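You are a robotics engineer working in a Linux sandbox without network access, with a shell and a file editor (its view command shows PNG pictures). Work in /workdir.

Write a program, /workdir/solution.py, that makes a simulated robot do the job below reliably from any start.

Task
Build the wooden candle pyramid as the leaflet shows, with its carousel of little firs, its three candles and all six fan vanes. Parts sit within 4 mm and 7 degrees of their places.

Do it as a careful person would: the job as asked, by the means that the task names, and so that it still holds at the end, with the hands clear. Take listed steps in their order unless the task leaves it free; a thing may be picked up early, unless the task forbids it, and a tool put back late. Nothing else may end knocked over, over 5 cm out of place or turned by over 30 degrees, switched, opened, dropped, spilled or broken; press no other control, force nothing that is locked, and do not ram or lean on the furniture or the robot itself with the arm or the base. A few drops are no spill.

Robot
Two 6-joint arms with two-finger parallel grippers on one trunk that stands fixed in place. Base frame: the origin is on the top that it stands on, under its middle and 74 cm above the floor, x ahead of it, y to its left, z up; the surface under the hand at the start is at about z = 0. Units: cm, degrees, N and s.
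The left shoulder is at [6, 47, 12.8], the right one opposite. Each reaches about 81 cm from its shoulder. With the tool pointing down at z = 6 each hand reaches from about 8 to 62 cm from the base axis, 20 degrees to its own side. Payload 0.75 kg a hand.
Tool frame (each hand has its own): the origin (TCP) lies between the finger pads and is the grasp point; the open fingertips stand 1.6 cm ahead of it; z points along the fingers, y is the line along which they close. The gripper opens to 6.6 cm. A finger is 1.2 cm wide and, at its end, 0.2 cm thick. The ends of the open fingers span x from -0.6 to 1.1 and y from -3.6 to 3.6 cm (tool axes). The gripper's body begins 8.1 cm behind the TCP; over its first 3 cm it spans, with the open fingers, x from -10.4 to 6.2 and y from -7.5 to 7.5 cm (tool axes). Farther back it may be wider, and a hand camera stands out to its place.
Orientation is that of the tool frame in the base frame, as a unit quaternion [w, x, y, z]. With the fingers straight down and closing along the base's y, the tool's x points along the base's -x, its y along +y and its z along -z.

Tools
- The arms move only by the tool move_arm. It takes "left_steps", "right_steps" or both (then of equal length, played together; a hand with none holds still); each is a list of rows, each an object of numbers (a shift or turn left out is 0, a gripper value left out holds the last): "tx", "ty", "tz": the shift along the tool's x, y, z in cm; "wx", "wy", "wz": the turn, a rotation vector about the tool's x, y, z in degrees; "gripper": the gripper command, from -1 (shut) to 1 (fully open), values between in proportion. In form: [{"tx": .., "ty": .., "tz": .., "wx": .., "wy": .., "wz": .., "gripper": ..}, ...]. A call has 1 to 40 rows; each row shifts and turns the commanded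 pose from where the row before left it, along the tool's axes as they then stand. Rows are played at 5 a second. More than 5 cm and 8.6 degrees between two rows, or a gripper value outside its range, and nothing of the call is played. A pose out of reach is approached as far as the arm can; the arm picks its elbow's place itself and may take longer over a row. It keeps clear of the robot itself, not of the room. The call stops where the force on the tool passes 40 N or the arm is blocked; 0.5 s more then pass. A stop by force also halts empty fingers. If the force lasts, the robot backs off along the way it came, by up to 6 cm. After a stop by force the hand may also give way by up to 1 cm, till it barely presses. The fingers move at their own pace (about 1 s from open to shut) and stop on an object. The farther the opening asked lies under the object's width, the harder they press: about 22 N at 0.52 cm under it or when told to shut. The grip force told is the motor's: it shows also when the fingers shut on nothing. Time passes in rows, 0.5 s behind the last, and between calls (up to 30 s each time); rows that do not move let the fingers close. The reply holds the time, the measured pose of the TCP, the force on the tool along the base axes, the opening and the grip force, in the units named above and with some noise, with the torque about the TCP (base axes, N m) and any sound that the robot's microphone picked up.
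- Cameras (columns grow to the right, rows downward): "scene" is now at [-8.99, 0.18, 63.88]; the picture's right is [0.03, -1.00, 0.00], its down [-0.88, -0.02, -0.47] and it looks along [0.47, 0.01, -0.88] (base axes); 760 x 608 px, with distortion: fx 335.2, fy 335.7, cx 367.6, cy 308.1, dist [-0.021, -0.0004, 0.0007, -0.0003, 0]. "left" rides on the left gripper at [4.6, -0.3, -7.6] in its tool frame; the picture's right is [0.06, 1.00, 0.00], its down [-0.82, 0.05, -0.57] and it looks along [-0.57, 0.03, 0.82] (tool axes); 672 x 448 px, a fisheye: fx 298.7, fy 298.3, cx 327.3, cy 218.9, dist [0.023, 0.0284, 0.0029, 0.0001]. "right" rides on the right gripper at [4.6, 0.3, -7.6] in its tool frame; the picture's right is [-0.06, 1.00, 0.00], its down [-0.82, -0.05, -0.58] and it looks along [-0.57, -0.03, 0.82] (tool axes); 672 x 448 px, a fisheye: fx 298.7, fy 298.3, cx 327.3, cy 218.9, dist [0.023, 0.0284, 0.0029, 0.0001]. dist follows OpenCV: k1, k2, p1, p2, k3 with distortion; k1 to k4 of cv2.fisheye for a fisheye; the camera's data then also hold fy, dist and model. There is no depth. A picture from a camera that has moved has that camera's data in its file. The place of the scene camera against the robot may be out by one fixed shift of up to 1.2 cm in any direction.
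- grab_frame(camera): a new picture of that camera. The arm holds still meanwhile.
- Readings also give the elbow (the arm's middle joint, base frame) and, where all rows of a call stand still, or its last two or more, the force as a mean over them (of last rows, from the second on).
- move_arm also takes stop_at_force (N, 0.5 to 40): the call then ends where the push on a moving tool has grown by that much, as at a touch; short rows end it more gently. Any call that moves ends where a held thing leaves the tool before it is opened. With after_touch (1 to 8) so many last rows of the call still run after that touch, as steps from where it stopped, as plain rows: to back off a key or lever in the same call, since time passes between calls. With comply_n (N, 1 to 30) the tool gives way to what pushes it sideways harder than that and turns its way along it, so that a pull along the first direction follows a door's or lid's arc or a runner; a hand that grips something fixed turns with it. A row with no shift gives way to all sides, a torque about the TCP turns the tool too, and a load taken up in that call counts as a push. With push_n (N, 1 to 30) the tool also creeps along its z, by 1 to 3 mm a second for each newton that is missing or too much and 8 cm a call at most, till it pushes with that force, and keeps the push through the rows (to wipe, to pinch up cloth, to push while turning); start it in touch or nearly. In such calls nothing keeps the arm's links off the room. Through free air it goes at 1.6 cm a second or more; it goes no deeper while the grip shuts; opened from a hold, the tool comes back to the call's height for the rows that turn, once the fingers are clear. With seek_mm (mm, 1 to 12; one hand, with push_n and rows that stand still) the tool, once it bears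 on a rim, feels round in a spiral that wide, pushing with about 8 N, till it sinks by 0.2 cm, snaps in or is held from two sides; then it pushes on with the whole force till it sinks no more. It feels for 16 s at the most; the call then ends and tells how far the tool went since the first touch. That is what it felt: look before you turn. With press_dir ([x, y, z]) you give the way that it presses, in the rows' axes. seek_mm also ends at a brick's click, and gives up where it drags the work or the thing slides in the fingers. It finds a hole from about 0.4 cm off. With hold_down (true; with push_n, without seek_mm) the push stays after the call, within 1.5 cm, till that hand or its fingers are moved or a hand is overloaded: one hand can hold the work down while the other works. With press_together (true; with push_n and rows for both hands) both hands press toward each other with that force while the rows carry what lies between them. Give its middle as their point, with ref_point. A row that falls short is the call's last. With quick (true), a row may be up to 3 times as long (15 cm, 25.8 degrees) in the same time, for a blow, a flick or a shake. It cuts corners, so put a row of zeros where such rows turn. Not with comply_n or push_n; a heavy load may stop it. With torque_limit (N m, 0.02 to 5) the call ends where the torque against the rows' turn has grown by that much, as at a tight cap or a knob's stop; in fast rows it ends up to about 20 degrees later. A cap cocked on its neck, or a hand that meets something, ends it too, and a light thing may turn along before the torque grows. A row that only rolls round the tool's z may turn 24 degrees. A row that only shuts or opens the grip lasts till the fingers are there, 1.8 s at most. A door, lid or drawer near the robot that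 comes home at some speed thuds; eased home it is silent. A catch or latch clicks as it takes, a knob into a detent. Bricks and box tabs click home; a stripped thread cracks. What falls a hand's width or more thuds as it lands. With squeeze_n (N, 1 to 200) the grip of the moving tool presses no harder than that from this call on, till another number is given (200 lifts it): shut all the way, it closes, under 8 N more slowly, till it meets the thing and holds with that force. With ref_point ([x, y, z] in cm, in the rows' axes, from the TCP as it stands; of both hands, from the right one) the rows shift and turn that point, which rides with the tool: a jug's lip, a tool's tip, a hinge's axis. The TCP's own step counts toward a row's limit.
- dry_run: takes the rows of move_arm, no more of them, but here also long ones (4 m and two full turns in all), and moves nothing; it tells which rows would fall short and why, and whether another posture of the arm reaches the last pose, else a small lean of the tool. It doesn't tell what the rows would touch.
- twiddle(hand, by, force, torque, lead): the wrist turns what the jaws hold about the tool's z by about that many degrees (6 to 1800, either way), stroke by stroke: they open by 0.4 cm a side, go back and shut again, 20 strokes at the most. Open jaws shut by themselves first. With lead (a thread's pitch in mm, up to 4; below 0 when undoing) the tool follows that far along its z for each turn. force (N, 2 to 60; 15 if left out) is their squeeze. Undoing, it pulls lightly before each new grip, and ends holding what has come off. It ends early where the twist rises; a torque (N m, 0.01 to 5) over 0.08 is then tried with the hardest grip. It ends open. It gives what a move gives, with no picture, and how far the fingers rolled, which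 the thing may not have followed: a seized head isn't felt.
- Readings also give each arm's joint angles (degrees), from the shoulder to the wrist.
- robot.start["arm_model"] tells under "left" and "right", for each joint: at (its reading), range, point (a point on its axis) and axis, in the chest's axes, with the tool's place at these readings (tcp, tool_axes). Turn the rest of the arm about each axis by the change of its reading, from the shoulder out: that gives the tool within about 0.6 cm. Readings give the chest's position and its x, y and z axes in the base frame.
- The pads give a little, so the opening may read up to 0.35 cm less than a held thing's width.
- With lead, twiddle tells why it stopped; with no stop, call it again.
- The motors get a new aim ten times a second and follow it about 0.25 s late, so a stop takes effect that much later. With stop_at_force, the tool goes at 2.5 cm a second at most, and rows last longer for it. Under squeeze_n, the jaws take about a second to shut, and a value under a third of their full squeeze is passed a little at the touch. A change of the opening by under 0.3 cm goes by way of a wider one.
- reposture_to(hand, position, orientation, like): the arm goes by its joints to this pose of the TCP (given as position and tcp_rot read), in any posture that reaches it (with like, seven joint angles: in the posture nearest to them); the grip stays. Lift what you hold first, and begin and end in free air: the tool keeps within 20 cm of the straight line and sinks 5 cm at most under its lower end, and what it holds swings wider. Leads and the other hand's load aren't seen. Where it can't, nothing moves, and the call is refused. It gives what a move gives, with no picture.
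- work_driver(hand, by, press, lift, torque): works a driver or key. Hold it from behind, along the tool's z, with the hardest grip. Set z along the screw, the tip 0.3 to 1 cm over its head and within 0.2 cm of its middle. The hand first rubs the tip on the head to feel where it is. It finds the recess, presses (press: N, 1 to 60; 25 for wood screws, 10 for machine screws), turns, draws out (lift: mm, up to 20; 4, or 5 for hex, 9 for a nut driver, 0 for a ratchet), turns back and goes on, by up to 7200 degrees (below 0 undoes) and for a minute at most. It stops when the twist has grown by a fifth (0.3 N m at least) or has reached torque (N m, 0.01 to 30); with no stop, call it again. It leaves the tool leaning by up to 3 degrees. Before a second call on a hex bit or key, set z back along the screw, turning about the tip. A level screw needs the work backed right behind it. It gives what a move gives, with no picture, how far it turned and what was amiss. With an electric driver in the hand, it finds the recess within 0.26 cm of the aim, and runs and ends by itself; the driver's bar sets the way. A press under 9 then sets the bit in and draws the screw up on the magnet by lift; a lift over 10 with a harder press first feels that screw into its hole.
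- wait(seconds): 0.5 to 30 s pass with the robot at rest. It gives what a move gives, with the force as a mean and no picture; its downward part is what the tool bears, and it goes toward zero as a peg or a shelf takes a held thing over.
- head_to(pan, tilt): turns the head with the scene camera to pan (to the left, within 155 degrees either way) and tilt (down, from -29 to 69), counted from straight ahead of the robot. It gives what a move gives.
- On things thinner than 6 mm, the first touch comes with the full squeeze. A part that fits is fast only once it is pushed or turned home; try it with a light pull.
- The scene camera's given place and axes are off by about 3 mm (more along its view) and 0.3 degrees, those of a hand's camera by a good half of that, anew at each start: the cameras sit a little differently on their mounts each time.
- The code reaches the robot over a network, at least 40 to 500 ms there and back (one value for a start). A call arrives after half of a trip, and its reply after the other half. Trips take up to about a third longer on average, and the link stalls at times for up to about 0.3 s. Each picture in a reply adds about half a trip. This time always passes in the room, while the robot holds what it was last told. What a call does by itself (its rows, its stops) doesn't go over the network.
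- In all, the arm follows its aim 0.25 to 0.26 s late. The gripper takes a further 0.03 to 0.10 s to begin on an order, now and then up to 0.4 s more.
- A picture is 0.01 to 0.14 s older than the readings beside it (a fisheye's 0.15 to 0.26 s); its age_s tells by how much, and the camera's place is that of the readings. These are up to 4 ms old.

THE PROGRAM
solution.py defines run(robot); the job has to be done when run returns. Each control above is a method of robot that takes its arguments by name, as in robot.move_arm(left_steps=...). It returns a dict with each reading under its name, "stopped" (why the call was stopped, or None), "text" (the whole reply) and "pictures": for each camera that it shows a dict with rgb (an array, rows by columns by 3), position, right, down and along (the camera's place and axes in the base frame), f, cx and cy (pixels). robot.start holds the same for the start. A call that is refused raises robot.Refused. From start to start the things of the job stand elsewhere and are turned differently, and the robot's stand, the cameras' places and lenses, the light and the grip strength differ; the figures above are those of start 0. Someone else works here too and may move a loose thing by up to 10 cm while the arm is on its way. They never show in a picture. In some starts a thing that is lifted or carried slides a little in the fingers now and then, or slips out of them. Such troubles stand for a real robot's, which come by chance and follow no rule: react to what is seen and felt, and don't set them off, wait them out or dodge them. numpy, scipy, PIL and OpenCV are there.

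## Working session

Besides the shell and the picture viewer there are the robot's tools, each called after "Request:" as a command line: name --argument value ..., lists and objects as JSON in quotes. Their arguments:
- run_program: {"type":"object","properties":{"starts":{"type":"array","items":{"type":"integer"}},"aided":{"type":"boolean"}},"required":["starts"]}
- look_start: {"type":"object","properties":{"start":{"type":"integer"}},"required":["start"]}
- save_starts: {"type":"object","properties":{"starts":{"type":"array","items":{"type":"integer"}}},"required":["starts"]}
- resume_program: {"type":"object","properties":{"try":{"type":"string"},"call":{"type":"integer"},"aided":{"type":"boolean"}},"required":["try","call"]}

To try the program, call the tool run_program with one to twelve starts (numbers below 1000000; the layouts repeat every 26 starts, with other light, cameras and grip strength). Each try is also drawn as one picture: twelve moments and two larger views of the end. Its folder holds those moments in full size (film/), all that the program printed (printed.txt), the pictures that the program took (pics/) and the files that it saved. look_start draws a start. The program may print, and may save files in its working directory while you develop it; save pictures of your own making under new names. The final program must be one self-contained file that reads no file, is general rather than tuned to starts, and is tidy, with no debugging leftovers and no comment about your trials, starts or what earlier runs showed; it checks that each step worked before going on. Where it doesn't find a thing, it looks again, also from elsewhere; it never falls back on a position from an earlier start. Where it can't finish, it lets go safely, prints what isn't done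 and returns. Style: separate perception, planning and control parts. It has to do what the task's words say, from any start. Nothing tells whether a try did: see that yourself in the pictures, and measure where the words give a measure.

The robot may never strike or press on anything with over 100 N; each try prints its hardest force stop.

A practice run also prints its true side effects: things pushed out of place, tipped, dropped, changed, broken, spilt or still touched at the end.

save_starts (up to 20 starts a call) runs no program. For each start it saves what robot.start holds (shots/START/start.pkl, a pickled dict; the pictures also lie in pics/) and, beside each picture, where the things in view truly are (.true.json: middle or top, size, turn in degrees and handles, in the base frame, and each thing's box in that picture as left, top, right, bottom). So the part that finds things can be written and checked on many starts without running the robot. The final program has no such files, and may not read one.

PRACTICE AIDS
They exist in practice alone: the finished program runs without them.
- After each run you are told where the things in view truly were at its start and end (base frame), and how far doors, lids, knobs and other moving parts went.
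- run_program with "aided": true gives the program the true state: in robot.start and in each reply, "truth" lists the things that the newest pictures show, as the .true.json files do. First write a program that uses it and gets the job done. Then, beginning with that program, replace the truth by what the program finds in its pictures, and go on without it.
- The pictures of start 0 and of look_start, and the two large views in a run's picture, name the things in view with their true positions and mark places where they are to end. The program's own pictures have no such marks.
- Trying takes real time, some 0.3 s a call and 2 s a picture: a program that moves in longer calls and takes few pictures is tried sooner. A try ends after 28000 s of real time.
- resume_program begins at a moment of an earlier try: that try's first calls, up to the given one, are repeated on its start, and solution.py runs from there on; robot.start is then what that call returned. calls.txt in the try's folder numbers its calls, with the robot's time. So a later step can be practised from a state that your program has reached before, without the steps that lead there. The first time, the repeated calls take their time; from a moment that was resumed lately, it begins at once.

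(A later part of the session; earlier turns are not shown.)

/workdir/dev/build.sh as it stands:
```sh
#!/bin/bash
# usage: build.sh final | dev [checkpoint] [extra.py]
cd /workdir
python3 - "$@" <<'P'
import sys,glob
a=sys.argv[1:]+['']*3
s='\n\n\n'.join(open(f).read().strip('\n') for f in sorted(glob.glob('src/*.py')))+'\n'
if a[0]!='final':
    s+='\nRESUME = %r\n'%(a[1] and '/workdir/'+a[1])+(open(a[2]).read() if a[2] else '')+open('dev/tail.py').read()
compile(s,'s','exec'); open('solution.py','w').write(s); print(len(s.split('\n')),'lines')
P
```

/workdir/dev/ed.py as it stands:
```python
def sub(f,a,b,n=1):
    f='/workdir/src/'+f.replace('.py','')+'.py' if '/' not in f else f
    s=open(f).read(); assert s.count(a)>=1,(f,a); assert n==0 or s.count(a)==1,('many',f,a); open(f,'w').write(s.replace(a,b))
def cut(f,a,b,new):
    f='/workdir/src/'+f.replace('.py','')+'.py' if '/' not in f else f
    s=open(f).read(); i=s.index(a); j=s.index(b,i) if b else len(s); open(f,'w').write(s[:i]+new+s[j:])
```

```bash
cd /workdir/dev; python3 - <<'P'
from ed import sub
sub('40_world',"""        view, thing = sight
        return thing.host if""","""        _, thing = sight
        return thing.host if""")
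P
cd /workdir; dev/build.sh final; cp solution.py dev/final_1150.py; cp -r src dev/src_bak_1150; tail -14 solution.py
```

```text
2696 lines
            return True
        except (Setback, ValueError, cv2.error) as setback:
            print('Setback:', setback)
    return False


def run(robot):
    builder = Builder(robot)
    if persevere(builder.prepare):
        builder.build()
    persevere(builder.stand_down)
    lacking = [f'{LEAFLET[kind] - len(builder.world.built(kind))} x {kind.name}'
               for kind in builder.world.to_do()]
    print('Not fitted: ' + ', '.join(lacking) if lacking else 'The pyramid is built.')
```

Request:
run_program --starts '[360,361,362,363,364,365,366,367,368,369,370,371]'

```text
start 360: the program ran to its end; ended at 970 s after 501 calls; force stops 0; side effects: none; picture: runs/024_start360/film.png
truly, at the start (base frame, cm): pyramid base middle [33.8, 6.5, 1.8], turned -88.0 degrees; spindle middle [41.9, -10.2, 9.4], turned -92.0 degrees; carousel disc middle [23.1, -23.9, 1.4], turned -132.0 degrees; three-armed yoke middle [44.8, -22.1, 1.4], turned -94.0 degrees; fan hub middle [48.6, -10.1, 2.4], turned -89.0 degrees; little fir middle [20.1, -7.4, 2.7], turned -100.0 degrees; pillar middle [25.8, -9.6, 7.4], turned -92.0 degrees; pyramid candle middle [40.5, 21.5, 3.9], turned -90.0 degrees; little fir middle [48.9, 7.5, 2.7], turned 0.0 degrees; pillar middle [31.1, -9.8, 7.4], turned -92.0 degrees; pyramid candle middle [45.8, 21.5, 3.9], turned -90.0 degrees; little fir middle [39.4, 44.7, 2.7], turned 61.0 degrees; pillar middle [36.4, -9.9, 7.4], turned -92.0 degrees; pyramid candle middle [51.1, 21.5, 3.9], turned -90.0 degrees; fan vane middle [24.5, 35.4, 2.6], turned 90.0 degrees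; fan vane middle [13.1, 24.1, 0.7], turned -115.0 degrees
truly, at the end (base frame, cm): pyramid base middle [33.8, 6.5, 1.8], turned -88.0 degrees; spindle middle [33.8, 6.5, 9.2], turned -160.0 degrees; carousel disc middle [33.8, 6.5, 4.8], turned -84.0 degrees; three-armed yoke middle [32.9, 7.9, 12.9], turned 32.0 degrees; fan hub middle [33.8, 6.5, 18.4], turned -31.0 degrees; little fir middle [35.7, 3.9, 6.6], turned 21.0 degrees; pillar middle [40.4, 6.7, 6.8], turned -158.0 degrees; pyramid candle middle [25.5, 6.2, 5.3], turned -78.0 degrees; little fir middle [30.7, 6.1, 6.6], turned 60.0 degrees; pillar middle [30.3, 12.1, 6.8], turned -99.0 degrees; pyramid candle middle [38.2, -0.6, 5.3], turned -8.0 degrees; little fir middle [35.1, 9.4, 6.6], turned 100.0 degrees; pillar middle [30.7, 0.7, 6.8], turned 144.0 degrees; pyramid candle middle [37.7, 13.8, 5.3], turned 161.0 degrees; fan vane middle [39.6, 9.6, 18.4], turned 29.0 degrees; fan vane middle [33.6, -0.2, 18.4], turned -91.0 degrees
The pyramid is built.

start 361: the program ran to its end; ended at 1037 s after 502 calls; force stops 0; side effects: none; picture: runs/024_start361/film.png
truly, at the start (base frame, cm): pyramid base middle [17.9, 7.5, 1.8], turned -84.0 degrees; spindle middle [30.6, -8.3, 9.4], turned -87.0 degrees; carousel disc middle [16.1, -23.2, 1.4], turned 18.0 degrees; three-armed yoke middle [31.8, -22.3, 1.4], turned -103.0 degrees; fan hub middle [34.6, 14.3, 2.4], turned 8.0 degrees; little fir middle [22.1, 44.1, 2.7], turned -159.0 degrees; pillar middle [14.5, -9.0, 7.4], turned -87.0 degrees; pyramid candle middle [35.5, 21.5, 3.9], turned -90.0 degrees; little fir middle [39.0, -1.8, 2.7], turned 127.0 degrees; pillar middle [19.8, -8.7, 7.4],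 turned -87.0 degrees; pyramid candle middle [40.8, 21.5, 3.9], turned -90.0 degrees; little fir middle [52.1, 30.9, 2.7], turned -158.0 degrees; pillar middle [25.1, -8.5, 7.4], turned -87.0 degrees; pyramid candle middle [46.1, 21.5, 3.9], turned -90.0 degrees; fan vane middle [17.6, 33.3, 2.6], turned 93.0 degrees; fan vane middle [22.9, 33.6, 2.6], turned 93.0 degrees
truly, at the end (base frame, cm): pyramid base middle [17.9, 7.5, 1.8], turned -84.0 degrees; spindle middle [17.9, 7.5, 9.2], turned -135.0 degrees; carousel disc middle [17.9, 7.5, 4.8], turned 29.0 degrees; three-armed yoke middle [16.9, 8.8, 12.9], turned 36.0 degrees; fan hub middle [17.9, 7.5, 18.4], turned -89.0 degrees; little fir middle [19.5, 10.2, 6.6], turned -28.0 degrees; pillar middle [15.3, 1.4, 6.8], turned -121.0 degrees; pyramid candle middle [9.7, 6.6, 5.3], turned 47.0 degrees; little fir middle [19.5, 4.7, 6.6], turned 122.0 degrees; pillar middle [14.0, 12.8, 6.8], turned 4.0 degrees; pyramid candle middle [21.2, 15.1, 5.3], turned -62.0 degrees; little fir middle [14.8, 7.5, 6.6], turned -91.0 degrees; pillar middle [24.5, 8.2, 6.8], turned -113.0 degrees; pyramid candle middle [22.8, 0.8, 5.3], turned 76.0 degrees; fan vane middle [23.6, 10.9, 18.3], turned 31.0 degrees; fan vane middle [23.7, 4.3, 18.3], turned -29.0 degrees
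The pyramid is built.

start 362: the program ran to its end; ended at 1247 s after 509 calls; force stops 0; side effects: none; picture: runs/024_start362/film.png
truly, at the start (base frame, cm): pyramid base middle [33.6, 9.5, 1.8], turned -90.0 degrees; spindle middle [38.2, -3.9, 9.4], turned -84.0 degrees; carousel disc middle [16.1, -19.3, 1.4], turned -144.0 degrees; three-armed yoke middle [33.8, -16.7, 1.4], turned 173.0 degrees; fan hub middle [49.7, -2.6, 2.4], turned -92.0 degrees; little fir middle [11.4, 21.9, 0.9], turned -97.0 degrees; pillar middle [22.2, -5.3, 7.4], turned -84.0 degrees; pyramid candle middle [40.1, 27.2, 3.9], turned -89.0 degrees; little fir middle [48.0, 8.0, 2.7], turned -7.0 degrees; pillar middle [27.5, -4.8, 7.4], turned -84.0 degrees; pyramid candle middle [45.4, 27.3, 3.9], turned -89.0 degrees; little fir middle [18.8, 21.7, 1.0], turned -32.0 degrees; pillar middle [32.7, -4.3, 7.4], turned -84.0 degrees; pyramid candle middle [50.7, 27.4, 3.9], turned -89.0 degrees; fan vane middle [24.5, 40.4, 2.6], turned 90.0 degrees; fan vane middle [7.9, 26.9, 1.2], turned 73.0 degrees
truly, at the end (base frame, cm): pyramid base middle [33.6, 9.5, 1.8], turned -90.0 degrees; spindle middle [33.6, 9.5, 9.2], turned -150.0 degrees; carousel disc middle [33.6, 9.5, 4.8], turned -91.0 degrees; three-armed yoke middle [32.8, 8.1, 12.9], turned 150.0 degrees; fan hub middle [33.6, 9.5, 18.4], turned -93.0 degrees; little fir middle [35.3, 12.3, 6.6], turned -15.0 degrees; pillar middle [30.3, 15.3, 6.8], turned -179.0 degrees; pyramid candle middle [37.9, 2.3, 5.3], turned -9.0 degrees; little fir middle [35.2, 6.7, 6.6], turned 85.0 degrees; pillar middle [30.3, 3.8, 6.8], turned -110.0 degrees; pyramid candle middle [25.3, 9.4,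 5.3], turned -100.0 degrees; little fir middle [30.5, 9.6, 6.6], turned 83.0 degrees; pillar middle [40.3, 9.5, 6.8], turned 162.0 degrees; pyramid candle middle [37.8, 16.7, 5.3], turned 160.0 degrees; fan vane middle [27.7, 6.5, 18.4], turned -153.0 degrees; fan vane middle [33.3, 2.9, 18.4], turned -93.0 degrees
The pyramid is built.

start 363: the program ran to its end; ended at 1035 s after 515 calls; force stops 0; side effects: none; picture: runs/024_start363/film.png
truly, at the start (base frame, cm): pyramid base middle [30.5, 12.6, 1.8], turned -88.0 degrees; spindle middle [35.1, -2.3, 9.4], turned -86.0 degrees; carousel disc middle [23.9, -16.2, 1.4], turned -79.0 degrees; three-armed yoke middle [44.6, -18.6, 1.4], turned -110.0 degrees; fan hub middle [41.6, -3.7, 2.4], turned -89.0 degrees; little fir middle [16.2, 26.3, 0.9], turned 78.0 degrees; pillar middle [19.0, -3.2, 7.4], turned -86.0 degrees; pyramid candle middle [38.8, 27.6, 3.9], turned -89.0 degrees; little fir middle [45.3, 22.6, 2.7], turned 12.0 degrees; pillar middle [24.3, -2.9, 7.4], turned -86.0 degrees; pyramid candle middle [44.1, 27.7, 3.9], turned -89.0 degrees; little fir middle [51.1, 20.0, 2.7], turned -130.0 degrees; pillar middle [29.6, -2.5, 7.4], turned -86.0 degrees; pyramid candle middle [49.4, 27.8, 3.9], turned -89.0 degrees; fan vane middle [21.1, 47.9, 0.7], turned -146.0 degrees; fan vane middle [49.1, 11.0, 0.7], turned -102.0 degrees
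truly, at the end (base frame, cm): pyramid base middle [30.6, 12.8, 1.8], turned -88.0 degrees; spindle middle [30.6, 12.8, 9.2], turned -138.0 degrees; carousel disc middle [30.7, 12.8, 4.8], turned 146.0 degrees; three-armed yoke middle [29.9, 11.4, 12.9], turned 152.0 degrees; fan hub middle [30.5, 12.9, 18.4], turned -151.0 degrees; little fir middle [27.5, 13.1, 6.6], turned -71.0 degrees; pillar middle [27.1, 18.4, 6.8], turned 143.0 degrees; pyramid candle middle [22.4, 12.5, 5.3], turned -86.0 degrees; little fir middle [32.4, 15.4, 6.6], turned 171.0 degrees; pillar middle [27.6, 7.0, 6.8], turned -108.0 degrees; pyramid candle middle [35.1, 5.8, 5.3], turned 142.0 degrees; little fir middle [32.1, 9.9, 6.6], turned -84.0 degrees; pillar middle [37.3, 13.1, 6.8], turned -169.0 degrees; pyramid candle middle [34.5, 20.1, 5.3], turned -168.0 degrees; fan vane middle [24.9, 16.4, 18.2], turned 149.0 degrees; fan vane middle [24.7, 9.7, 18.2], turned -151.0 degrees
The pyramid is built.

start 364: the program ran to its end; ended at 1070 s after 500 calls; force stops 0; side effects: none; picture: runs/024_start364/film.png
truly, at the start (base frame, cm): pyramid base middle [33.8, 5.5, 1.8], turned -90.0 degrees; spindle middle [40.2, -8.5, 9.4], turned -92.0 degrees; carousel disc middle [21.5, -26.5, 1.4], turned 58.0 degrees; three-armed yoke middle [54.8, -25.0, 1.4], turned 1.0 degrees; fan hub middle [35.4, -16.6, 2.4], turned -5.0 degrees; little fir middle [18.6, 20.8, 2.7], turned -80.0 degrees; pillar middle [24.1, -7.9, 7.4], turned -92.0 degrees; pyramid candle middle [40.4, 21.5, 3.9], turned -90.0 degrees; little fir middle [47.9, 17.3, 2.7], turned 69.0 degrees; pillar middle [29.4, -8.1, 7.4], turned -92.0 degrees; pyramid candle middle [45.7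, 21.5, 3.9], turned -90.0 degrees; little fir middle [47.6, 0.9, 2.7], turned -24.0 degrees; pillar middle [34.7, -8.2, 7.4], turned -92.0 degrees; pyramid candle middle [51.0, 21.5, 3.9], turned -90.0 degrees; fan vane middle [22.5, 41.3, 0.7], turned -32.0 degrees; fan vane middle [13.6, -8.6, 0.7], turned -103.0 degrees
truly, at the end (base frame, cm): pyramid base middle [33.8, 5.6, 1.8], turned -90.0 degrees; spindle middle [33.8, 5.5, 9.2], turned -159.0 degrees; carousel disc middle [33.8, 5.6, 4.8], turned -83.0 degrees; three-armed yoke middle [33.0, 7.1, 12.9], turned 30.0 degrees; fan hub middle [33.8, 5.5, 18.4], turned -29.0 degrees; little fir middle [30.7, 5.2, 6.6], turned -104.0 degrees; pillar middle [40.4, 5.6, 6.8], turned -151.0 degrees; pyramid candle middle [25.5, 5.6, 5.3], turned -81.0 degrees; little fir middle [35.1, 8.5, 6.6], turned -71.0 degrees; pillar middle [30.5, 11.3, 6.8], turned -123.0 degrees; pyramid candle middle [37.9, -1.6, 5.3], turned -9.0 degrees; little fir middle [35.8, 3.1, 6.6], turned 37.0 degrees; pillar middle [30.5, -0.1, 6.8], turned -61.0 degrees; pyramid candle middle [38.0, 12.7, 5.3], turned 161.0 degrees; fan vane middle [39.5, 8.9, 18.4], turned 31.0 degrees; fan vane middle [39.6, 2.3, 18.4], turned -29.0 degrees
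The pyramid is built.

start 365: the program ran to its end; ended at 1081 s after 499 calls; force stops 0; side effects: none; picture: runs/024_start365/film.png
truly, at the start (base frame, cm): pyramid base middle [32.5, 5.4, 1.8], turned -89.0 degrees; spindle middle [42.7, -12.7, 9.4], turned -90.0 degrees; carousel disc middle [16.8, -19.2, 1.4], turned 103.0 degrees; three-armed yoke middle [45.1, -25.3, 1.4], turned -106.0 degrees; fan hub middle [48.6, -2.5, 2.4], turned 3.0 degrees; little fir middle [50.7, 7.4, 2.7], turned 23.0 degrees; pillar middle [26.6, -12.4, 7.4], turned -90.0 degrees; pyramid candle middle [39.5, 19.6, 3.9], turned -94.0 degrees; little fir middle [17.0, 36.5, 2.7], turned 127.0 degrees; pillar middle [31.9, -12.5, 7.4], turned -90.0 degrees; pyramid candle middle [44.8, 19.2, 3.9], turned -94.0 degrees; little fir middle [18.1, 0.2, 2.7], turned -130.0 degrees; pillar middle [37.2, -12.5, 7.4], turned -90.0 degrees; pyramid candle middle [50.1, 18.8, 3.9], turned -94.0 degrees; fan vane middle [16.3, 26.4, 0.7], turned -93.0 degrees; fan vane middle [11.4, 9.5, 0.7], turned -93.0 degrees
truly, at the end (base frame, cm): pyramid base middle [32.5, 5.4, 1.8], turned -89.0 degrees; spindle middle [32.5, 5.4, 9.2], turned -162.0 degrees; carousel disc middle [32.5, 5.4, 4.8], turned 155.0 degrees; three-armed yoke middle [31.7, 6.8, 12.9], turned 31.0 degrees; fan hub middle [32.6, 5.4, 18.4], turned -28.0 degrees; little fir middle [29.4, 5.1, 6.6], turned 118.0 degrees; pillar middle [29.1, 11.0, 6.8], turned -71.0 degrees; pyramid candle middle [24.3, 5.2, 5.3], turned -49.0 degrees; little fir middle [33.8, 8.3, 6.6], turned -162.0 degrees; pillar middle [39.2, 5.5, 6.8], turned -149.0 degrees; pyramid candle middle [36.9, -1.8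, 5.3], turned -110.0 degrees; little fir middle [34.3, 2.8, 6.6], turned -51.0 degrees; pillar middle [29.4, -0.4, 6.8], turned -110.0 degrees; pyramid candle middle [36.5, 12.6, 5.3], turned 121.0 degrees; fan vane middle [26.7, 8.5, 18.4], turned 152.0 degrees; fan vane middle [38.1, 9.0, 18.4], turned 32.0 degrees
The pyramid is built.

start 366: the program ran to its end; ended at 987 s after 501 calls; force stops 0; side effects: none; picture: runs/024_start366/film.png
truly, at the start (base frame, cm): pyramid base middle [36.7, 6.3, 1.8], turned -90.0 degrees; spindle middle [34.3, -13.2, 9.4], turned -95.0 degrees; carousel disc middle [22.4, -22.1, 1.4], turned -177.0 degrees; three-armed yoke middle [48.3, -25.8, 1.4], turned -86.0 degrees; fan hub middle [42.9, -11.7, 2.4], turned -68.0 degrees; little fir middle [19.0, 42.9, 2.7], turned -9.0 degrees; pillar middle [18.3, -11.5, 7.4], turned -95.0 degrees; pyramid candle middle [39.1, 21.7, 3.9], turned -90.0 degrees; little fir middle [18.4, 34.4, 2.7], turned 166.0 degrees; pillar middle [23.5, -12.0, 7.4], turned -95.0 degrees; pyramid candle middle [44.4, 21.7, 3.9], turned -90.0 degrees; little fir middle [16.7, 17.6, 2.7], turned -55.0 degrees; pillar middle [28.8, -12.5, 7.4], turned -95.0 degrees; pyramid candle middle [49.7, 21.7, 3.9], turned -90.0 degrees; fan vane middle [15.5, 5.9, 0.7], turned -141.0 degrees; fan vane middle [29.8, 35.4, 2.6], turned 90.0 degrees
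truly, at the end (base frame, cm): pyramid base middle [36.7, 6.3, 1.8], turned -90.0 degrees; spindle middle [36.7, 6.3, 9.2], turned -168.0 degrees; carousel disc middle [36.7, 6.3, 4.8], turned 140.0 degrees; three-armed yoke middle [38.3, 6.4, 12.9], turned -90.0 degrees; fan hub middle [36.8, 6.3, 18.4], turned -89.0 degrees; little fir middle [38.7, 8.8, 6.6], turned 42.0 degrees; pillar middle [33.5, 12.1, 6.8], turned -123.0 degrees; pyramid candle middle [28.4, 6.3, 5.3], turned -51.0 degrees; little fir middle [33.6, 6.9, 6.6], turned 77.0 degrees; pillar middle [33.4, 0.6, 6.8], turned -121.0 degrees; pyramid candle middle [40.8, -0.9, 5.3], turned -110.0 degrees; little fir middle [37.8, 3.4, 6.6], turned -78.0 degrees; pillar middle [43.3, 6.3, 6.8], turned -148.0 degrees; pyramid candle middle [40.9, 13.5, 5.3], turned 159.0 degrees; fan vane middle [36.7, 12.9, 18.4], turned 91.0 degrees; fan vane middle [31.0, 9.6, 18.4], turned 151.0 degrees
The pyramid is built.

start 367: the program ran to its end; ended at 1092 s after 561 calls; force stops 0; side effects: none; picture: runs/024_start367/film.png
truly, at the start (base frame, cm): pyramid base middle [36.1, 5.6, 1.8], turned -95.0 degrees; spindle middle [37.2, -12.4, 9.4], turned -91.0 degrees; carousel disc middle [32.2, -23.4, 1.4], turned -151.0 degrees; three-armed yoke middle [49.1, -26.4, 1.4], turned 180.0 degrees; fan hub middle [44.3, -10.8, 2.4], turned -77.0 degrees; little fir middle [15.2, 1.8, 2.7], turned 118.0 degrees; pillar middle [21.2, -12.1, 7.4], turned -91.0 degrees; pyramid candle middle [34.6, 22.4, 3.9], turned -86.0 degrees; little fir middle [37.4, 44.6, 2.7], turned 150.0 degrees; pillar middle [26.5, -12.1, 7.4], turned -91.0 degrees; pyramid candle middle [39.8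, 22.8, 3.9], turned -86.0 degrees; little fir middle [17.3, 10.1, 2.7], turned -5.0 degrees; pillar middle [31.8, -12.2, 7.4], turned -91.0 degrees; pyramid candle middle [45.1, 23.2, 3.9], turned -86.0 degrees; fan vane middle [3.9, 22.9, 0.7], turned 92.0 degrees; fan vane middle [22.5, 47.2, 0.7], turned -165.0 degrees
truly, at the end (base frame, cm): pyramid base middle [36.1, 5.6, 1.8], turned -95.0 degrees; spindle middle [36.1, 5.6, 9.2], turned -162.0 degrees; carousel disc middle [36.1, 5.6, 4.8], turned 153.0 degrees; three-armed yoke middle [35.1, 4.3, 12.9], turned 145.0 degrees; fan hub middle [36.1, 5.6, 18.4], turned -28.0 degrees; little fir middle [32.9, 5.5, 6.6], turned 10.0 degrees; pillar middle [33.3, 11.6, 6.8], turned -66.0 degrees; pyramid candle middle [40.9, 12.4, 5.3], turned 166.0 degrees; little fir middle [37.5, 8.4, 6.6], turned -161.0 degrees; pyramid candle middle [39.6, -1.9, 5.3], turned -11.0 degrees; little fir middle [37.9, 3.0, 6.6], turned -22.0 degrees; pillar middle [32.3, 0.2, 6.8], turned -101.0 degrees; pyramid candle middle [27.8, 6.3, 5.3], turned -105.0 degrees; fan vane middle [35.9, 12.3, 18.4], turned 92.0 degrees; fan vane middle [41.7, 9.1, 18.4], turned 32.0 degrees; fan vane middle [36.3, -1.0, 18.4], turned -88.0 degrees
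Setback: the vane does not go in
The pyramid is built.

start 368: the program ran to its end; ended at 1005 s after 524 calls; force stops 0; side effects: none; picture: runs/024_start368/film.png
truly, at the start (base frame, cm): pyramid base middle [29.2, 7.0, 1.8], turned 92.0 degrees; spindle middle [39.9, -9.3, 9.4], turned -85.0 degrees; carousel disc middle [22.1, -25.0, 1.4], turned 139.0 degrees; three-armed yoke middle [44.5, -23.9, 1.4], turned 82.0 degrees; fan hub middle [47.7, -10.3, 2.4], turned -172.0 degrees; little fir middle [15.0, -3.2, 2.7], turned 85.0 degrees; pillar middle [23.8, -10.6, 7.4], turned -85.0 degrees; pyramid candle middle [39.0, 21.9, 3.9], turned -87.0 degrees; little fir middle [15.3, 20.6, 2.7], turned -13.0 degrees; pillar middle [29.1, -10.1, 7.4], turned -85.0 degrees; pyramid candle middle [44.3, 22.2, 3.9], turned -87.0 degrees; little fir middle [50.3, 12.7, 2.7], turned -110.0 degrees; pillar middle [34.4, -9.7, 7.4], turned -85.0 degrees; pyramid candle middle [49.6, 22.4, 3.9], turned -87.0 degrees; fan vane middle [24.5, 35.4, 2.6], turned 90.0 degrees; fan vane middle [4.6, 28.0, 0.7], turned -118.0 degrees
truly, at the end (base frame, cm): pyramid base middle [29.3, 7.0, 1.8], turned 92.0 degrees; spindle middle [29.3, 7.0, 9.2], turned -148.0 degrees; carousel disc middle [29.3, 7.0, 4.8], turned 37.0 degrees; three-armed yoke middle [30.1, 5.7, 12.9], turned -148.0 degrees; fan hub middle [29.2, 7.0, 18.4], turned -90.0 degrees; little fir middle [26.1, 6.7, 6.6], turned -120.0 degrees; pillar middle [32.7, 1.4, 6.8], turned -18.0 degrees; pyramid candle middle [24.9, 14.1, 5.3], turned -87.0 degrees; little fir middle [31.2, 4.5, 6.6], turned 41.0 degrees; pillar middle [32.4, 12.8, 6.8], turned -76.0 degrees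; pyramid candle middle [37.6, 7.2, 5.3], turned 131.0 degrees; little fir middle [30.5, 9.9, 6.6], turned 147.0 degrees; pillar middle [22.6, 6.9, 6.8], turned 170.0 degrees; pyramid candle middle [25.3, -0.3, 5.3], turned -58.0 degrees; fan vane middle [23.5, 3.7, 18.4], turned -150.0 degrees; fan vane middle [23.5, 10.3, 18.4], turned 150.0 degrees
The pyramid is built.

start 369: the program ran to its end; ended at 1107 s after 538 calls; force stops 0; side effects: none; picture: runs/024_start369/film.png
truly, at the start (base frame, cm): pyramid base middle [40.7, 5.7, 1.8], turned 178.0 degrees; spindle middle [31.6, -12.5, 9.4], turned -100.0 degrees; carousel disc middle [25.6, -23.4, 1.4], turned 179.0 degrees; three-armed yoke middle [44.4, -24.1, 1.4], turned -94.0 degrees; fan hub middle [47.2, -10.3, 2.4], turned -92.0 degrees; little fir middle [14.8, 1.0, 2.7], turned 108.0 degrees; pillar middle [15.8, -9.7, 7.4], turned -100.0 degrees; pyramid candle middle [40.4, 21.5, 3.9], turned -90.0 degrees; little fir middle [20.0, 18.0, 2.7], turned 174.0 degrees; pillar middle [21.0, -10.6, 7.4], turned -100.0 degrees; pyramid candle middle [45.7, 21.5, 3.9], turned -90.0 degrees; little fir middle [50.9, 44.9, 2.7], turned 50.0 degrees; pillar middle [26.2, -11.4, 7.4], turned -100.0 degrees; pyramid candle middle [51.0, 21.5, 3.9], turned -90.0 degrees; fan vane middle [20.4, 42.4, 0.7], turned 149.0 degrees; fan vane middle [66.3, 38.2, 0.7], turned 66.0 degrees
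truly, at the end (base frame, cm): pyramid base middle [40.8, 5.7, 1.8], turned 178.0 degrees; spindle middle [40.8, 5.7, 9.2], turned -161.0 degrees; carousel disc middle [40.8, 5.7, 4.8], turned 35.0 degrees; three-armed yoke middle [40.7, 4.1, 12.9], turned 178.0 degrees; fan hub middle [40.8, 5.7, 18.4], turned -152.0 degrees; little fir middle [37.6, 5.5, 6.6], turned -32.0 degrees; pillar middle [35.1, 9.2, 6.8], turned -112.0 degrees; pyramid candle middle [41.0, 14.0, 5.3], turned -90.0 degrees; little fir middle [42.6, 3.2, 6.6], turned -160.0 degrees; pillar middle [40.6, -0.9, 6.8], turned -89.0 degrees; pyramid candle middle [33.5, 1.7, 5.3], turned -31.0 degrees; little fir middle [42.1, 8.6, 6.6], turned 89.0 degrees; pillar middle [46.6, 8.8, 6.8], turned 168.0 degrees; pyramid candle middle [47.8, 1.3, 5.3], turned -165.0 degrees; fan vane middle [46.4, 2.2, 18.4], turned -32.0 degrees; fan vane middle [40.9, 12.3, 18.4], turned 88.0 degrees
Setback: the vane is far from where it was meant to be
The pyramid is built.

start 370: the program ran to its end; ended at 1051 s after 526 calls; force stops 0; side effects: none; picture: runs/024_start370/film.png
truly, at the start (base frame, cm): pyramid base middle [19.4, 5.3, 1.8], turned 96.0 degrees; spindle middle [35.2, -10.9, 9.4], turned -94.0 degrees; carousel disc middle [25.4, -25.3, 1.4], turned -146.0 degrees; three-armed yoke middle [49.8, -25.8, 1.4], turned 169.0 degrees; fan hub middle [43.0, -9.7, 2.4], turned -93.0 degrees; little fir middle [12.2, 28.6, 2.7], turned 140.0 degrees; pillar middle [19.2, -9.5, 7.4], turned -94.0 degrees; pyramid candle middle [34.4, 20.1, 3.9], turned -91.0 degrees; little fir middle [20.8, 44.7, 2.7], turned 39.0 degrees; pillar middle [24.5, -10.0, 7.4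], turned -94.0 degrees; pyramid candle middle [39.7, 20.1, 3.9], turned -91.0 degrees; little fir middle [13.0, 22.2, 2.7], turned 61.0 degrees; pillar middle [29.8, -10.4, 7.4], turned -94.0 degrees; pyramid candle middle [45.0, 20.0, 3.9], turned -91.0 degrees; fan vane middle [1.0, 25.1, 0.7], turned -98.0 degrees; fan vane middle [24.0, 33.7, 2.6], turned 91.0 degrees
truly, at the end (base frame, cm): pyramid base middle [19.4, 5.3, 1.8], turned 96.0 degrees; carousel disc middle [19.4, 5.3, 4.8], turned -97.0 degrees; three-armed yoke middle [20.4, 4.0, 12.9], turned -144.0 degrees; fan hub middle [19.4, 5.4, 18.4], turned -151.0 degrees; little fir middle [16.3, 5.7, 6.6], turned -49.0 degrees; pillar middle [22.1, 11.4, 6.8], turned -134.0 degrees; pyramid candle middle [27.7, 6.2, 5.3], turned -73.0 degrees; little fir middle [21.3, 7.8, 6.6], turned 55.0 degrees; pillar middle [23.4, 0.0, 6.8], turned -34.0 degrees; pyramid candle middle [14.6, 12.0, 5.3], turned -44.0 degrees; little fir middle [20.6, 2.4, 6.6], turned 141.0 degrees; pillar middle [12.9, 4.6, 6.8], turned 177.0 degrees; pyramid candle middle [16.1, -2.2, 5.3], turned -54.0 degrees; fan vane middle [13.8, 8.8, 18.4], turned 149.0 degrees; fan vane middle [19.3, -1.3, 18.4], turned -91.0 degrees; fan vane middle [13.6, 2.2, 18.4], turned -151.0 degrees
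Setback: the fingers missed the vane
The pyramid is built.

start 371: the program ran to its end; ended at 1027 s after 490 calls; force stops 0; side effects: none; picture: runs/024_start371/film.png
truly, at the start (base frame, cm): pyramid base middle [28.8, 10.5, 1.8], turned -90.0 degrees; spindle middle [28.9, -5.0, 9.4], turned -94.0 degrees; carousel disc middle [17.3, -15.5, 1.4], turned -84.0 degrees; three-armed yoke middle [34.4, -19.5, 1.4], turned -95.0 degrees; fan hub middle [44.4, 0.7, 2.4], turned -179.0 degrees; little fir middle [13.5, 21.4, 2.7], turned -54.0 degrees; pillar middle [12.9, -3.8, 7.4], turned -94.0 degrees; pyramid candle middle [35.4, 26.5, 3.9], turned -90.0 degrees; little fir middle [30.6, 30.6, 2.3], turned 122.0 degrees; pillar middle [18.2, -4.2, 7.4], turned -94.0 degrees; pyramid candle middle [40.7, 26.5, 3.9], turned -90.0 degrees; little fir middle [10.8, 28.8, 2.7], turned -72.0 degrees; pillar middle [23.5, -4.5, 7.4], turned -94.0 degrees; pyramid candle middle [46.0, 26.5, 3.9], turned -90.0 degrees; fan vane middle [19.8, 40.7, 2.6], turned 94.0 degrees; fan vane middle [2.0, 29.8, 0.7], turned 132.0 degrees
truly, at the end (base frame, cm): pyramid base middle [28.8, 10.5, 1.8], turned -90.0 degrees; spindle middle [28.9, 10.5, 9.2], turned -138.0 degrees; carousel disc middle [28.8, 10.5, 4.8], turned 153.0 degrees; three-armed yoke middle [28.0, 11.9, 12.9], turned 30.0 degrees; fan hub middle [28.9, 10.5, 18.4], turned -150.0 degrees; little fir middle [30.6, 7.9, 6.6], turned -45.0 degrees; pillar middle [25.6, 4.8, 6.8], turned -12.0 degrees; pyramid candle middle [33.0, 17.7, 5.3], turned -159.0 degrees; little fir middle [30.2, 13.3, 6.6], turned -32.0 degrees; pillar middle [35.5, 10.5, 6.8], turned -168.0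 degrees; pyramid candle middle [20.6, 10.5, 5.3], turned -51.0 degrees; little fir middle [25.7, 10.3, 6.6], turned -72.0 degrees; pillar middle [25.5, 16.2, 6.8], turned 31.0 degrees; pyramid candle middle [33.0, 3.3, 5.3], turned 81.0 degrees; fan vane middle [34.6, 7.2, 18.4], turned -30.0 degrees; fan vane middle [23.1, 7.2, 18.4], turned -150.0 degrees
The pyramid is built.
```

```bash
cd /workdir/dev; cat ends.py; ls ../runs/024_start363 ../runs/024_start363/film; ls ../runs/024_start363/pics | tail -5; python3 ends.py 024
```

```text
import sys,glob,json,re,numpy as np,cv2
run=sys.argv[1]; tiles=[]
for d in sorted(glob.glob('/workdir/runs/%s_start*'%run)):
    f=sorted(glob.glob(d+'/pics/*_scene.png'),key=lambda s:int(s.split('/')[-1].split('_')[0]))[-1]
    im=cv2.imread(f); 
    # find the red yoke near the picture's middle
    b,g,r=[im[...,i].astype(float) for i in range(3)]
    m=((r>1.7*g)&(r>70)).astype(np.float32); m[:, :300]=0; m[:,520:]=0; m[:150]=0; m[380:]=0
    y,x=np.unravel_index(cv2.blur(m,(41,41)).argmax(),m.shape)
    t=cv2.resize(im[y-95:y+95,x-100:x+100],None,fx=2,fy=2,interpolation=cv2.INTER_CUBIC)
    cv2.putText(t,d.split('start')[-1],(5,20),0,0.7,(0,255,255),2); tiles.append(t)
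while len(tiles)%4: tiles.append(0*tiles[0])
cv2.imwrite('/tmp/a.png',np.vstack([np.hstack(tiles[i:i+4]) for i in range(0,len(tiles),4)]))
../runs/024_start363:
calls.txt
film
film.png
pics
printed.txt
solution.py

../runs/024_start363/film:
00_0s.png
01_48s.png
02_81s.png
03_117s.png
04_172s.png
05_262s.png
06_334s.png
07_466s.png
08_643s.png
09_797s.png
10_943s.png
11_1035s.png
560_left.png
561_right.json
561_right.png
565_scene.json
565_scene.png
```

View /tmp/a.png

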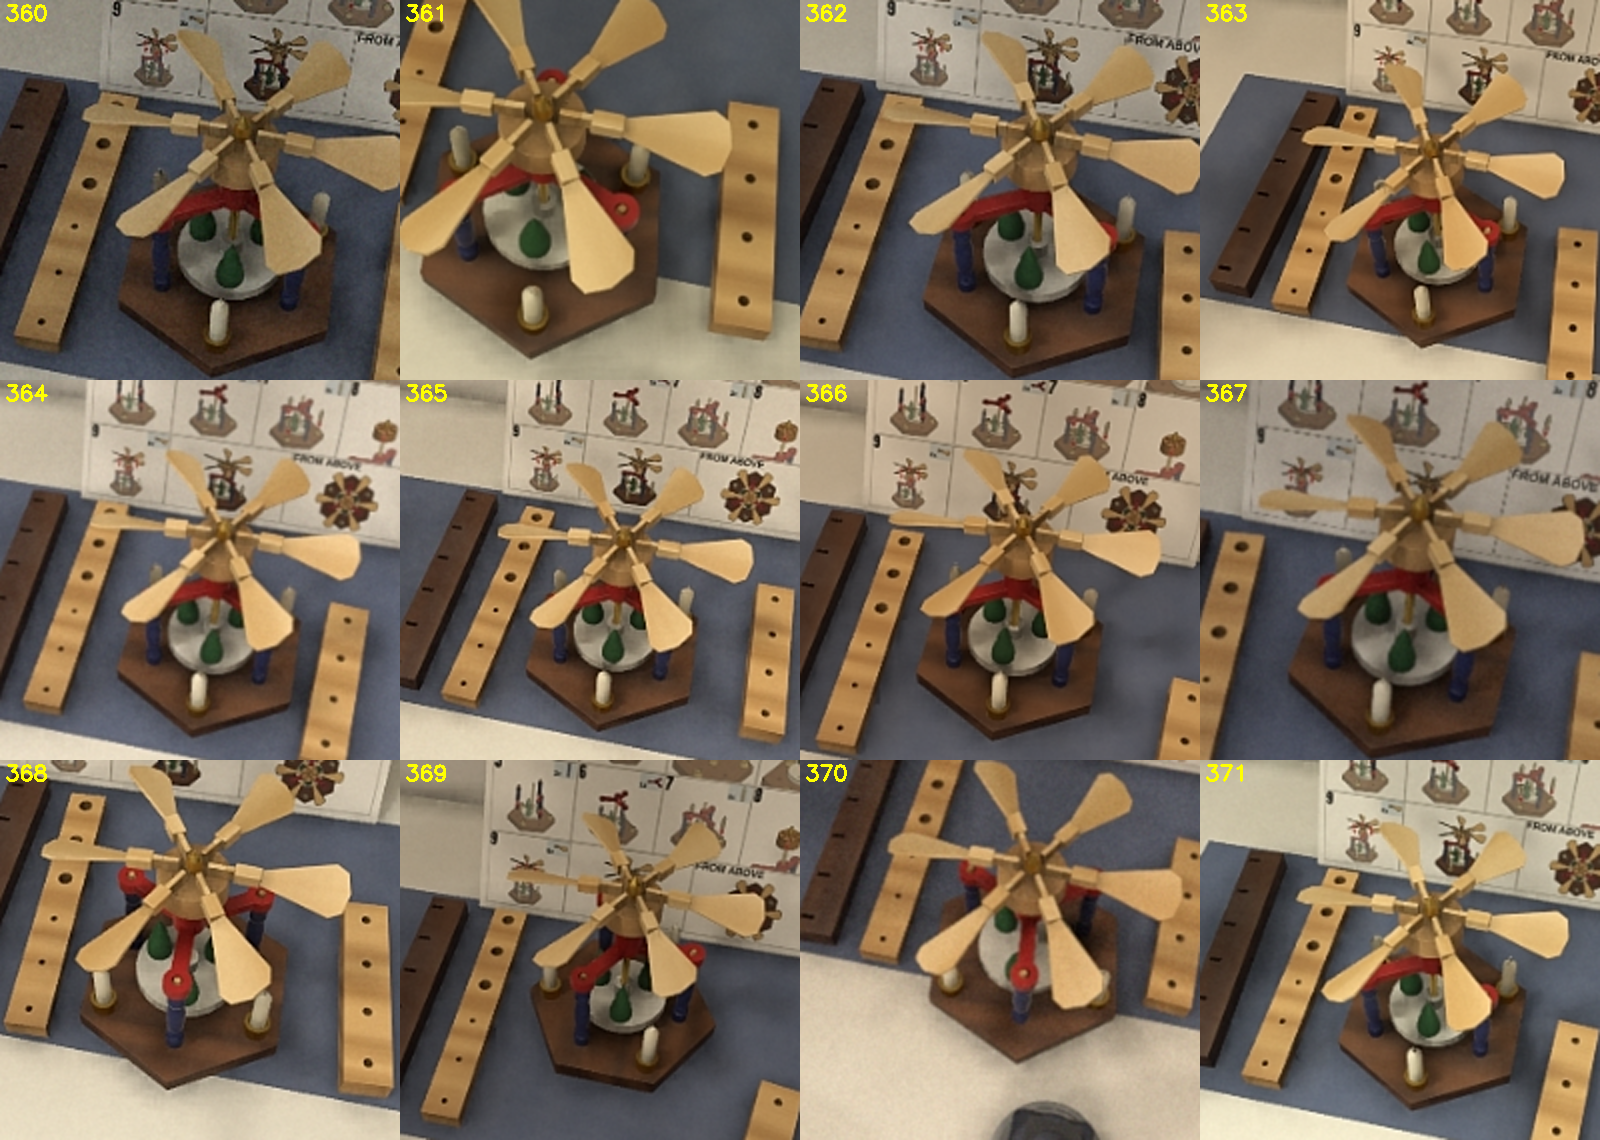

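View /workdir/runs/024_start363/film.png

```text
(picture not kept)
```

```bash
cd /workdir/runs; for s in 367 369 370; do echo == $s; cat 024_start$s/printed.txt; done; head -12 024_start367/calls.txt | cut -c1-250; tail -3 024_start367/calls.txt | cut -c1-250; cat 024_start363/pics/565_scene.json; grep -il "left the tool\|thud" 024_start*/calls.txt
```

```text
== 367
Setback: the vane does not go in
The pyramid is built.
== 369
Setback: the vane is far from where it was meant to be
The pyramid is built.
== 370
Setback: the fingers missed the vane
The pyramid is built.
1 3.4 s move_arm
2 7.5 s move_arm
3 8.6 s head_to
4 8.7 s grab_frame
5 25.8 s move_arm
6 25.9 s grab_frame
7 30.6 s move_arm
8 30.7 s grab_frame
9 35.4 s move_arm
10 35.5 s grab_frame
11 39.9 s move_arm
12 40.0 s grab_frame
559 1087.8 s grab_frame
560 1090.0 s move_arm
561 1091.8 s move_arm
{"position": [-8.63, 1.57, 64.38], "right": [0.2077, -0.9782, 0.0], "down": [-0.8288, -0.176, -0.5311], "along": [0.5195, 0.1103, -0.8473], "f": 328.5, "cx": 367.6, "cy": 308.1, "fy": 329.0, "dist": [-0.021, -0.0004, 0.0007, -0.0003, 0], "model": "radial", "age_s": 0.05}
```

```bash
cd /workdir; cat dev/dbg.py; sed -n 1,60p src/25_parts.py; grep -n "Socket(" -A2 src/25_parts.py; grep -n "^def \|^class \|    def " src/30_view.py src/10_geometry.py
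```

```text
from load import *
import os
RESUME=''
_cwd=os.getcwd(); os.chdir('/tmp'); 
import load
load.RESUME=''
exec(open('/workdir/dev/tail.py').read(),load.__dict__); os.chdir(_cwd)
def ld(run,name):
    f=sorted(glob.glob(f'/workdir/runs/{run}/dbg/{name}*'))[0]
    o=load._U(open(f,'rb')).load()
    def fix(x):
        if isinstance(x,View): x.smooth=cv2.GaussianBlur(x.rgb.astype(np.float32),(0,0),0.6)
        elif isinstance(x,(list,tuple)):
            for y in x: fix(y)
    fix(o)
    for x in (o if isinstance(o,tuple) else (o,)):
        for t in getattr(getattr(x,'world',None),'things',()):
            if not hasattr(t,'rolls'):
                t.rolls=is_held(t) and t.kind in WHEELS; t.link.info=np.linalg.inv(np.linalg.inv(t.link.info)+t.rolls*ROLLING)
        for a in getattr(x,'arms',()):
            if not hasattr(a.kin,'read_shoulder'):
                k=a.kin; k.read_shoulder=k.shoulder; k.shoulder=k.shoulder+k.foot.pose[:3,3]; k.foot=Link(pose(k.shoulder),(.3,.3,.3,.01,.01,.01))
    if run[:3]=='009' and isinstance(o,tuple) and isinstance(o[0],Eyes):
        for t in o[0].world.things:
            if is_held(t): t.link.info=np.linalg.inv(covariance(IN_HAND,PADS,t.link.pose))
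            elif t.socket: t.link.info=Thing(t.kind,t.pose,t.socket.spread,t.host,t.socket).link.info; t.link.mean=t.link.mean@t.socket.droop
    return o
def show(run,ns,size=440,pad=40,cols=4,out='/tmp/a.png',dots=True):
    ims=[]
    for n in ns:
        r=run
        if ':' in str(n): r,n=n.split(':'); r=run[:9]+r
        if glob.glob(f'/workdir/runs/{r}/dbg/%04d_confirm*'%int(n)):
            E,v,t=ld(r,'%04d_confirm'%int(n)); print(n,E.confirm(v,t)); vs,ts=[v],[t]
        else: E,vs,ts,a=ld(r,'%04d_measure'%int(n)); print(n,np.round(E.measure(vs,ts,*a),2))
        for v in vs:
            im=np.ascontiguousarray(overlay(v,[t for t in v.things if getattr(t,'kind',None) not in (MAT,TRUNK)] if dots else [E.world.things[0]],size,ts[0] if pad else None,pad=pad)); ims.append((n,im))
    rows=[[]]
    for n,im in ims:
        im=im.copy(); cv2.putText(im,str(n),(4,16),0,.5,(255,255,0),1)
        if sum(i.shape[1] for i in rows[-1])+im.shape[1]>cols*size: rows.append([])
        rows[-1].append(im)
    W=max(sum(i.shape[1] for i in r) for r in rows); pad_=lambda i,h,w:np.pad(i,((0,h-i.shape[0]),(0,w-i.shape[1]),(0,0)))
    rows=[np.hstack([pad_(i,max(j.shape[0] for j in r),i.shape[1]) for i in r]) for r in rows]
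    cv2.imwrite(out,np.vstack([pad_(r,r.shape[0],W) for r in rows])[...,::-1])
if __name__=='__main__':
    kw=dict(a.split('=') for a in sys.argv[2:] if '=' in a)
    show(sys.argv[1],[a for a in sys.argv[2:] if '=' not in a],**{k:int(v) for k,v in kw.items()})
# ======================================================================================
# Perception 2: the catalogue of the kit, its surroundings and the hand
# ======================================================================================

ROUND = 0               # the symmetry of a turned part
RACK_PITCH = 5.28
MAT_HALF = np.array([17.5, 36.5])
UPRIGHT = np.eye(4)
LOOSE = (0.04, 1.5, 2)  # the play of a part in a rack or a slot


class Kind:
    """One sort of thing. Its origin is at the foot of its axis, and z is up when it is fitted.

    paint: its main material; symmetry: the turn about z after which it looks the same;
    rests: its poses on a table, the usual one first; grips: the places to hold it;
    sockets: the places where other things go into or onto it.
    """

    def __init__(self, name, shape, paint, symmetry, rests=(UPRIGHT,), grips=(), sockets=(),
                 grain=0.4):
        self.name, self.shape, self.paint, self.symmetry = name, shape.done(), paint, symmetry
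        self.rests, self.grips, self.sockets = rests, grips, sockets
        self.cloud = shape.surface(grain)
        self.sample = self.cloud[::len(self.cloud) // 60 + 1]
        self.twins = np.array([turn(angle * Z) for angle in range(0, 360, symmetry or 10)])


class Grip:
    """A place where the pads can hold a part, with the part's width there.

    depth: how far ahead of the TCP it is held; pitch: the hand's best lean from the part's
    axis; spins: the turns about that axis that suit; roll: a turn of it about the part's x.
    """

    def __init__(self, point, width, cost=0.0, depth=0.6, pitch=35, spins=(0,), roll=0):
        self.frame, self.width, self.cost = pose(point, rot(roll * X)), width, cost
        self.pad, self.pitch, self.spins = np.array([0.33, 0, depth]), pitch, spins


class Socket:
    """Where a kind of part sits when it is home, and how far it travels in contact before.

    play: the sigmas of its shift, lean and spin there; turns: whether it spins freely;
    droop: by how much it tips under its own weight.
    """

    def __init__(self, kind, place, travel, yaw=0, play=(0.02, 0.5, 2), turns=False, droop=0):
        self.kind, self.pose, self.travel = kind, pose(place, rot(yaw * Z)), travel
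        shift, lean, spin = play
        self.spread, self.turns = (shift, shift, 0.05, lean, lean, spin), turns
        self.droop = pivot(travel / 2 * Z, droop * Y)


def lying(height, tilt=90):
    return pose(height * Z, rot(tilt * Y))


def spindle_kind():
    shape = Shape()
65:                [Socket(DISC, 3 * Z, 14.5, play=(0.03, 1, 10), turns=True),
66:                 Socket(HUB, 15.6 * Z, 1.9, play=(0.03, 3, 10), turns=True)])
67-
68-
--
122:                [Socket(VANE, polar(1.79, a, 1.07), 1.35, a, (0.02, 1, 0.7), droop=2.6)
123-                 for a in range(0, 360, 60)])
124-
--
134:                sockets=[Socket(FIR, polar(3.21, a, 0.46), 0.73) for a in (0, 120, 240)])
135-
136-
--
153:    sockets = [Socket(SPINDLE, 0.4 * Z, 3.0, play=(0.02, 0.7, 0.1)),
154:               Socket(YOKE, 11.5 * Z, 6.4, 60, (0.08, 0.3, 1))]
155-    for angle in (0, 120, 240):
156-        shape.lathe([(1.18, 2), (1.18, 3.58)], BRASS, polar(8.31, angle))
--
159:        sockets += [Socket(CANDLE, polar(8.31, angle, 2.03), 1.55),
160:                    Socket(PILLAR, polar(6.61, angle + 60, 0.72), 1.28)]
161-    return Kind('base', shape, WALNUT, 120, sockets=sockets, grain=0.6)
162-
--
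171:        sockets.append(Socket(kind, mouth - depth * Z, depth, 90, LOOSE, droop=3.5 * (kind is VANE)))
172-        if kind is VANE:
173-            shape.slot((-0.24, 0.24), (-0.71, 0.71), 0, pose(mouth))
src/30_view.py:9:class View:
src/30_view.py:12:    def __init__(self, picture, chain, trim=None):
src/30_view.py:25:    def pose(self):
src/30_view.py:28:    def add(self, thing):
src/30_view.py:31:    def lens(self, local):
src/30_view.py:47:    def project(self, points):
src/30_view.py:50:    def rays(self, pixels):
src/30_view.py:63:    def on_level(self, pixels, z):
src/30_view.py:68:    def inside(self, pixels, border=4):
src/30_view.py:74:    def colours(self, pixels):
src/30_view.py:79:    def unhidden(self, points, owner=None, ignored=()):
src/30_view.py:91:class Outline:
src/30_view.py:94:    def __init__(self, view, thing):
src/30_view.py:115:    def __len__(self):
src/30_view.py:118:    def evidence(self, reach, shift=(0, 0)):
src/30_view.py:137:    def candidates(self, reach):
src/30_view.py:147:    def jacobian(self, links):
src/30_view.py:161:    def support(self):
src/30_view.py:170:def fit(sights, links, reaches=(6, 3, 2)):
src/30_view.py:198:def slide_search(sights, reach):
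src/30_view.py:209:    def scores(shifts, gap):
src/30_view.py:228:def capture(sights, links, reach):
src/10_geometry.py:9:def unit(v):
src/10_geometry.py:14:def rot(vector):
src/10_geometry.py:19:def rotvec(matrix):
src/10_geometry.py:23:def pose(place=(0, 0, 0), axes=None):
src/10_geometry.py:31:def turn(vector):
src/10_geometry.py:35:def pivot(point, vector):
src/10_geometry.py:40:def inverse(t):
src/10_geometry.py:44:def apply(t, points):
src/10_geometry.py:48:def shifted(t, shift):
src/10_geometry.py:53:def nudged(t, step):
src/10_geometry.py:58:def step_between(a, b):
src/10_geometry.py:64:def near(a, b, distance, angle):
src/10_geometry.py:70:def angle_between(a, b):
src/10_geometry.py:74:def swing(a, b):
src/10_geometry.py:79:def heading(v):
src/10_geometry.py:83:def wrap(angle, period=360):
src/10_geometry.py:87:def polar(radius, angle, z=0.0):
src/10_geometry.py:91:def nearest_twin(goal, near, symmetry):
src/10_geometry.py:97:def covariance(spread, about, where):
src/10_geometry.py:105:class Link:
src/10_geometry.py:108:    def __init__(self, value, spread=None):
src/10_geometry.py:114:    def expect(self, value, spread):
src/10_geometry.py:121:def chain_pose(chain):
```

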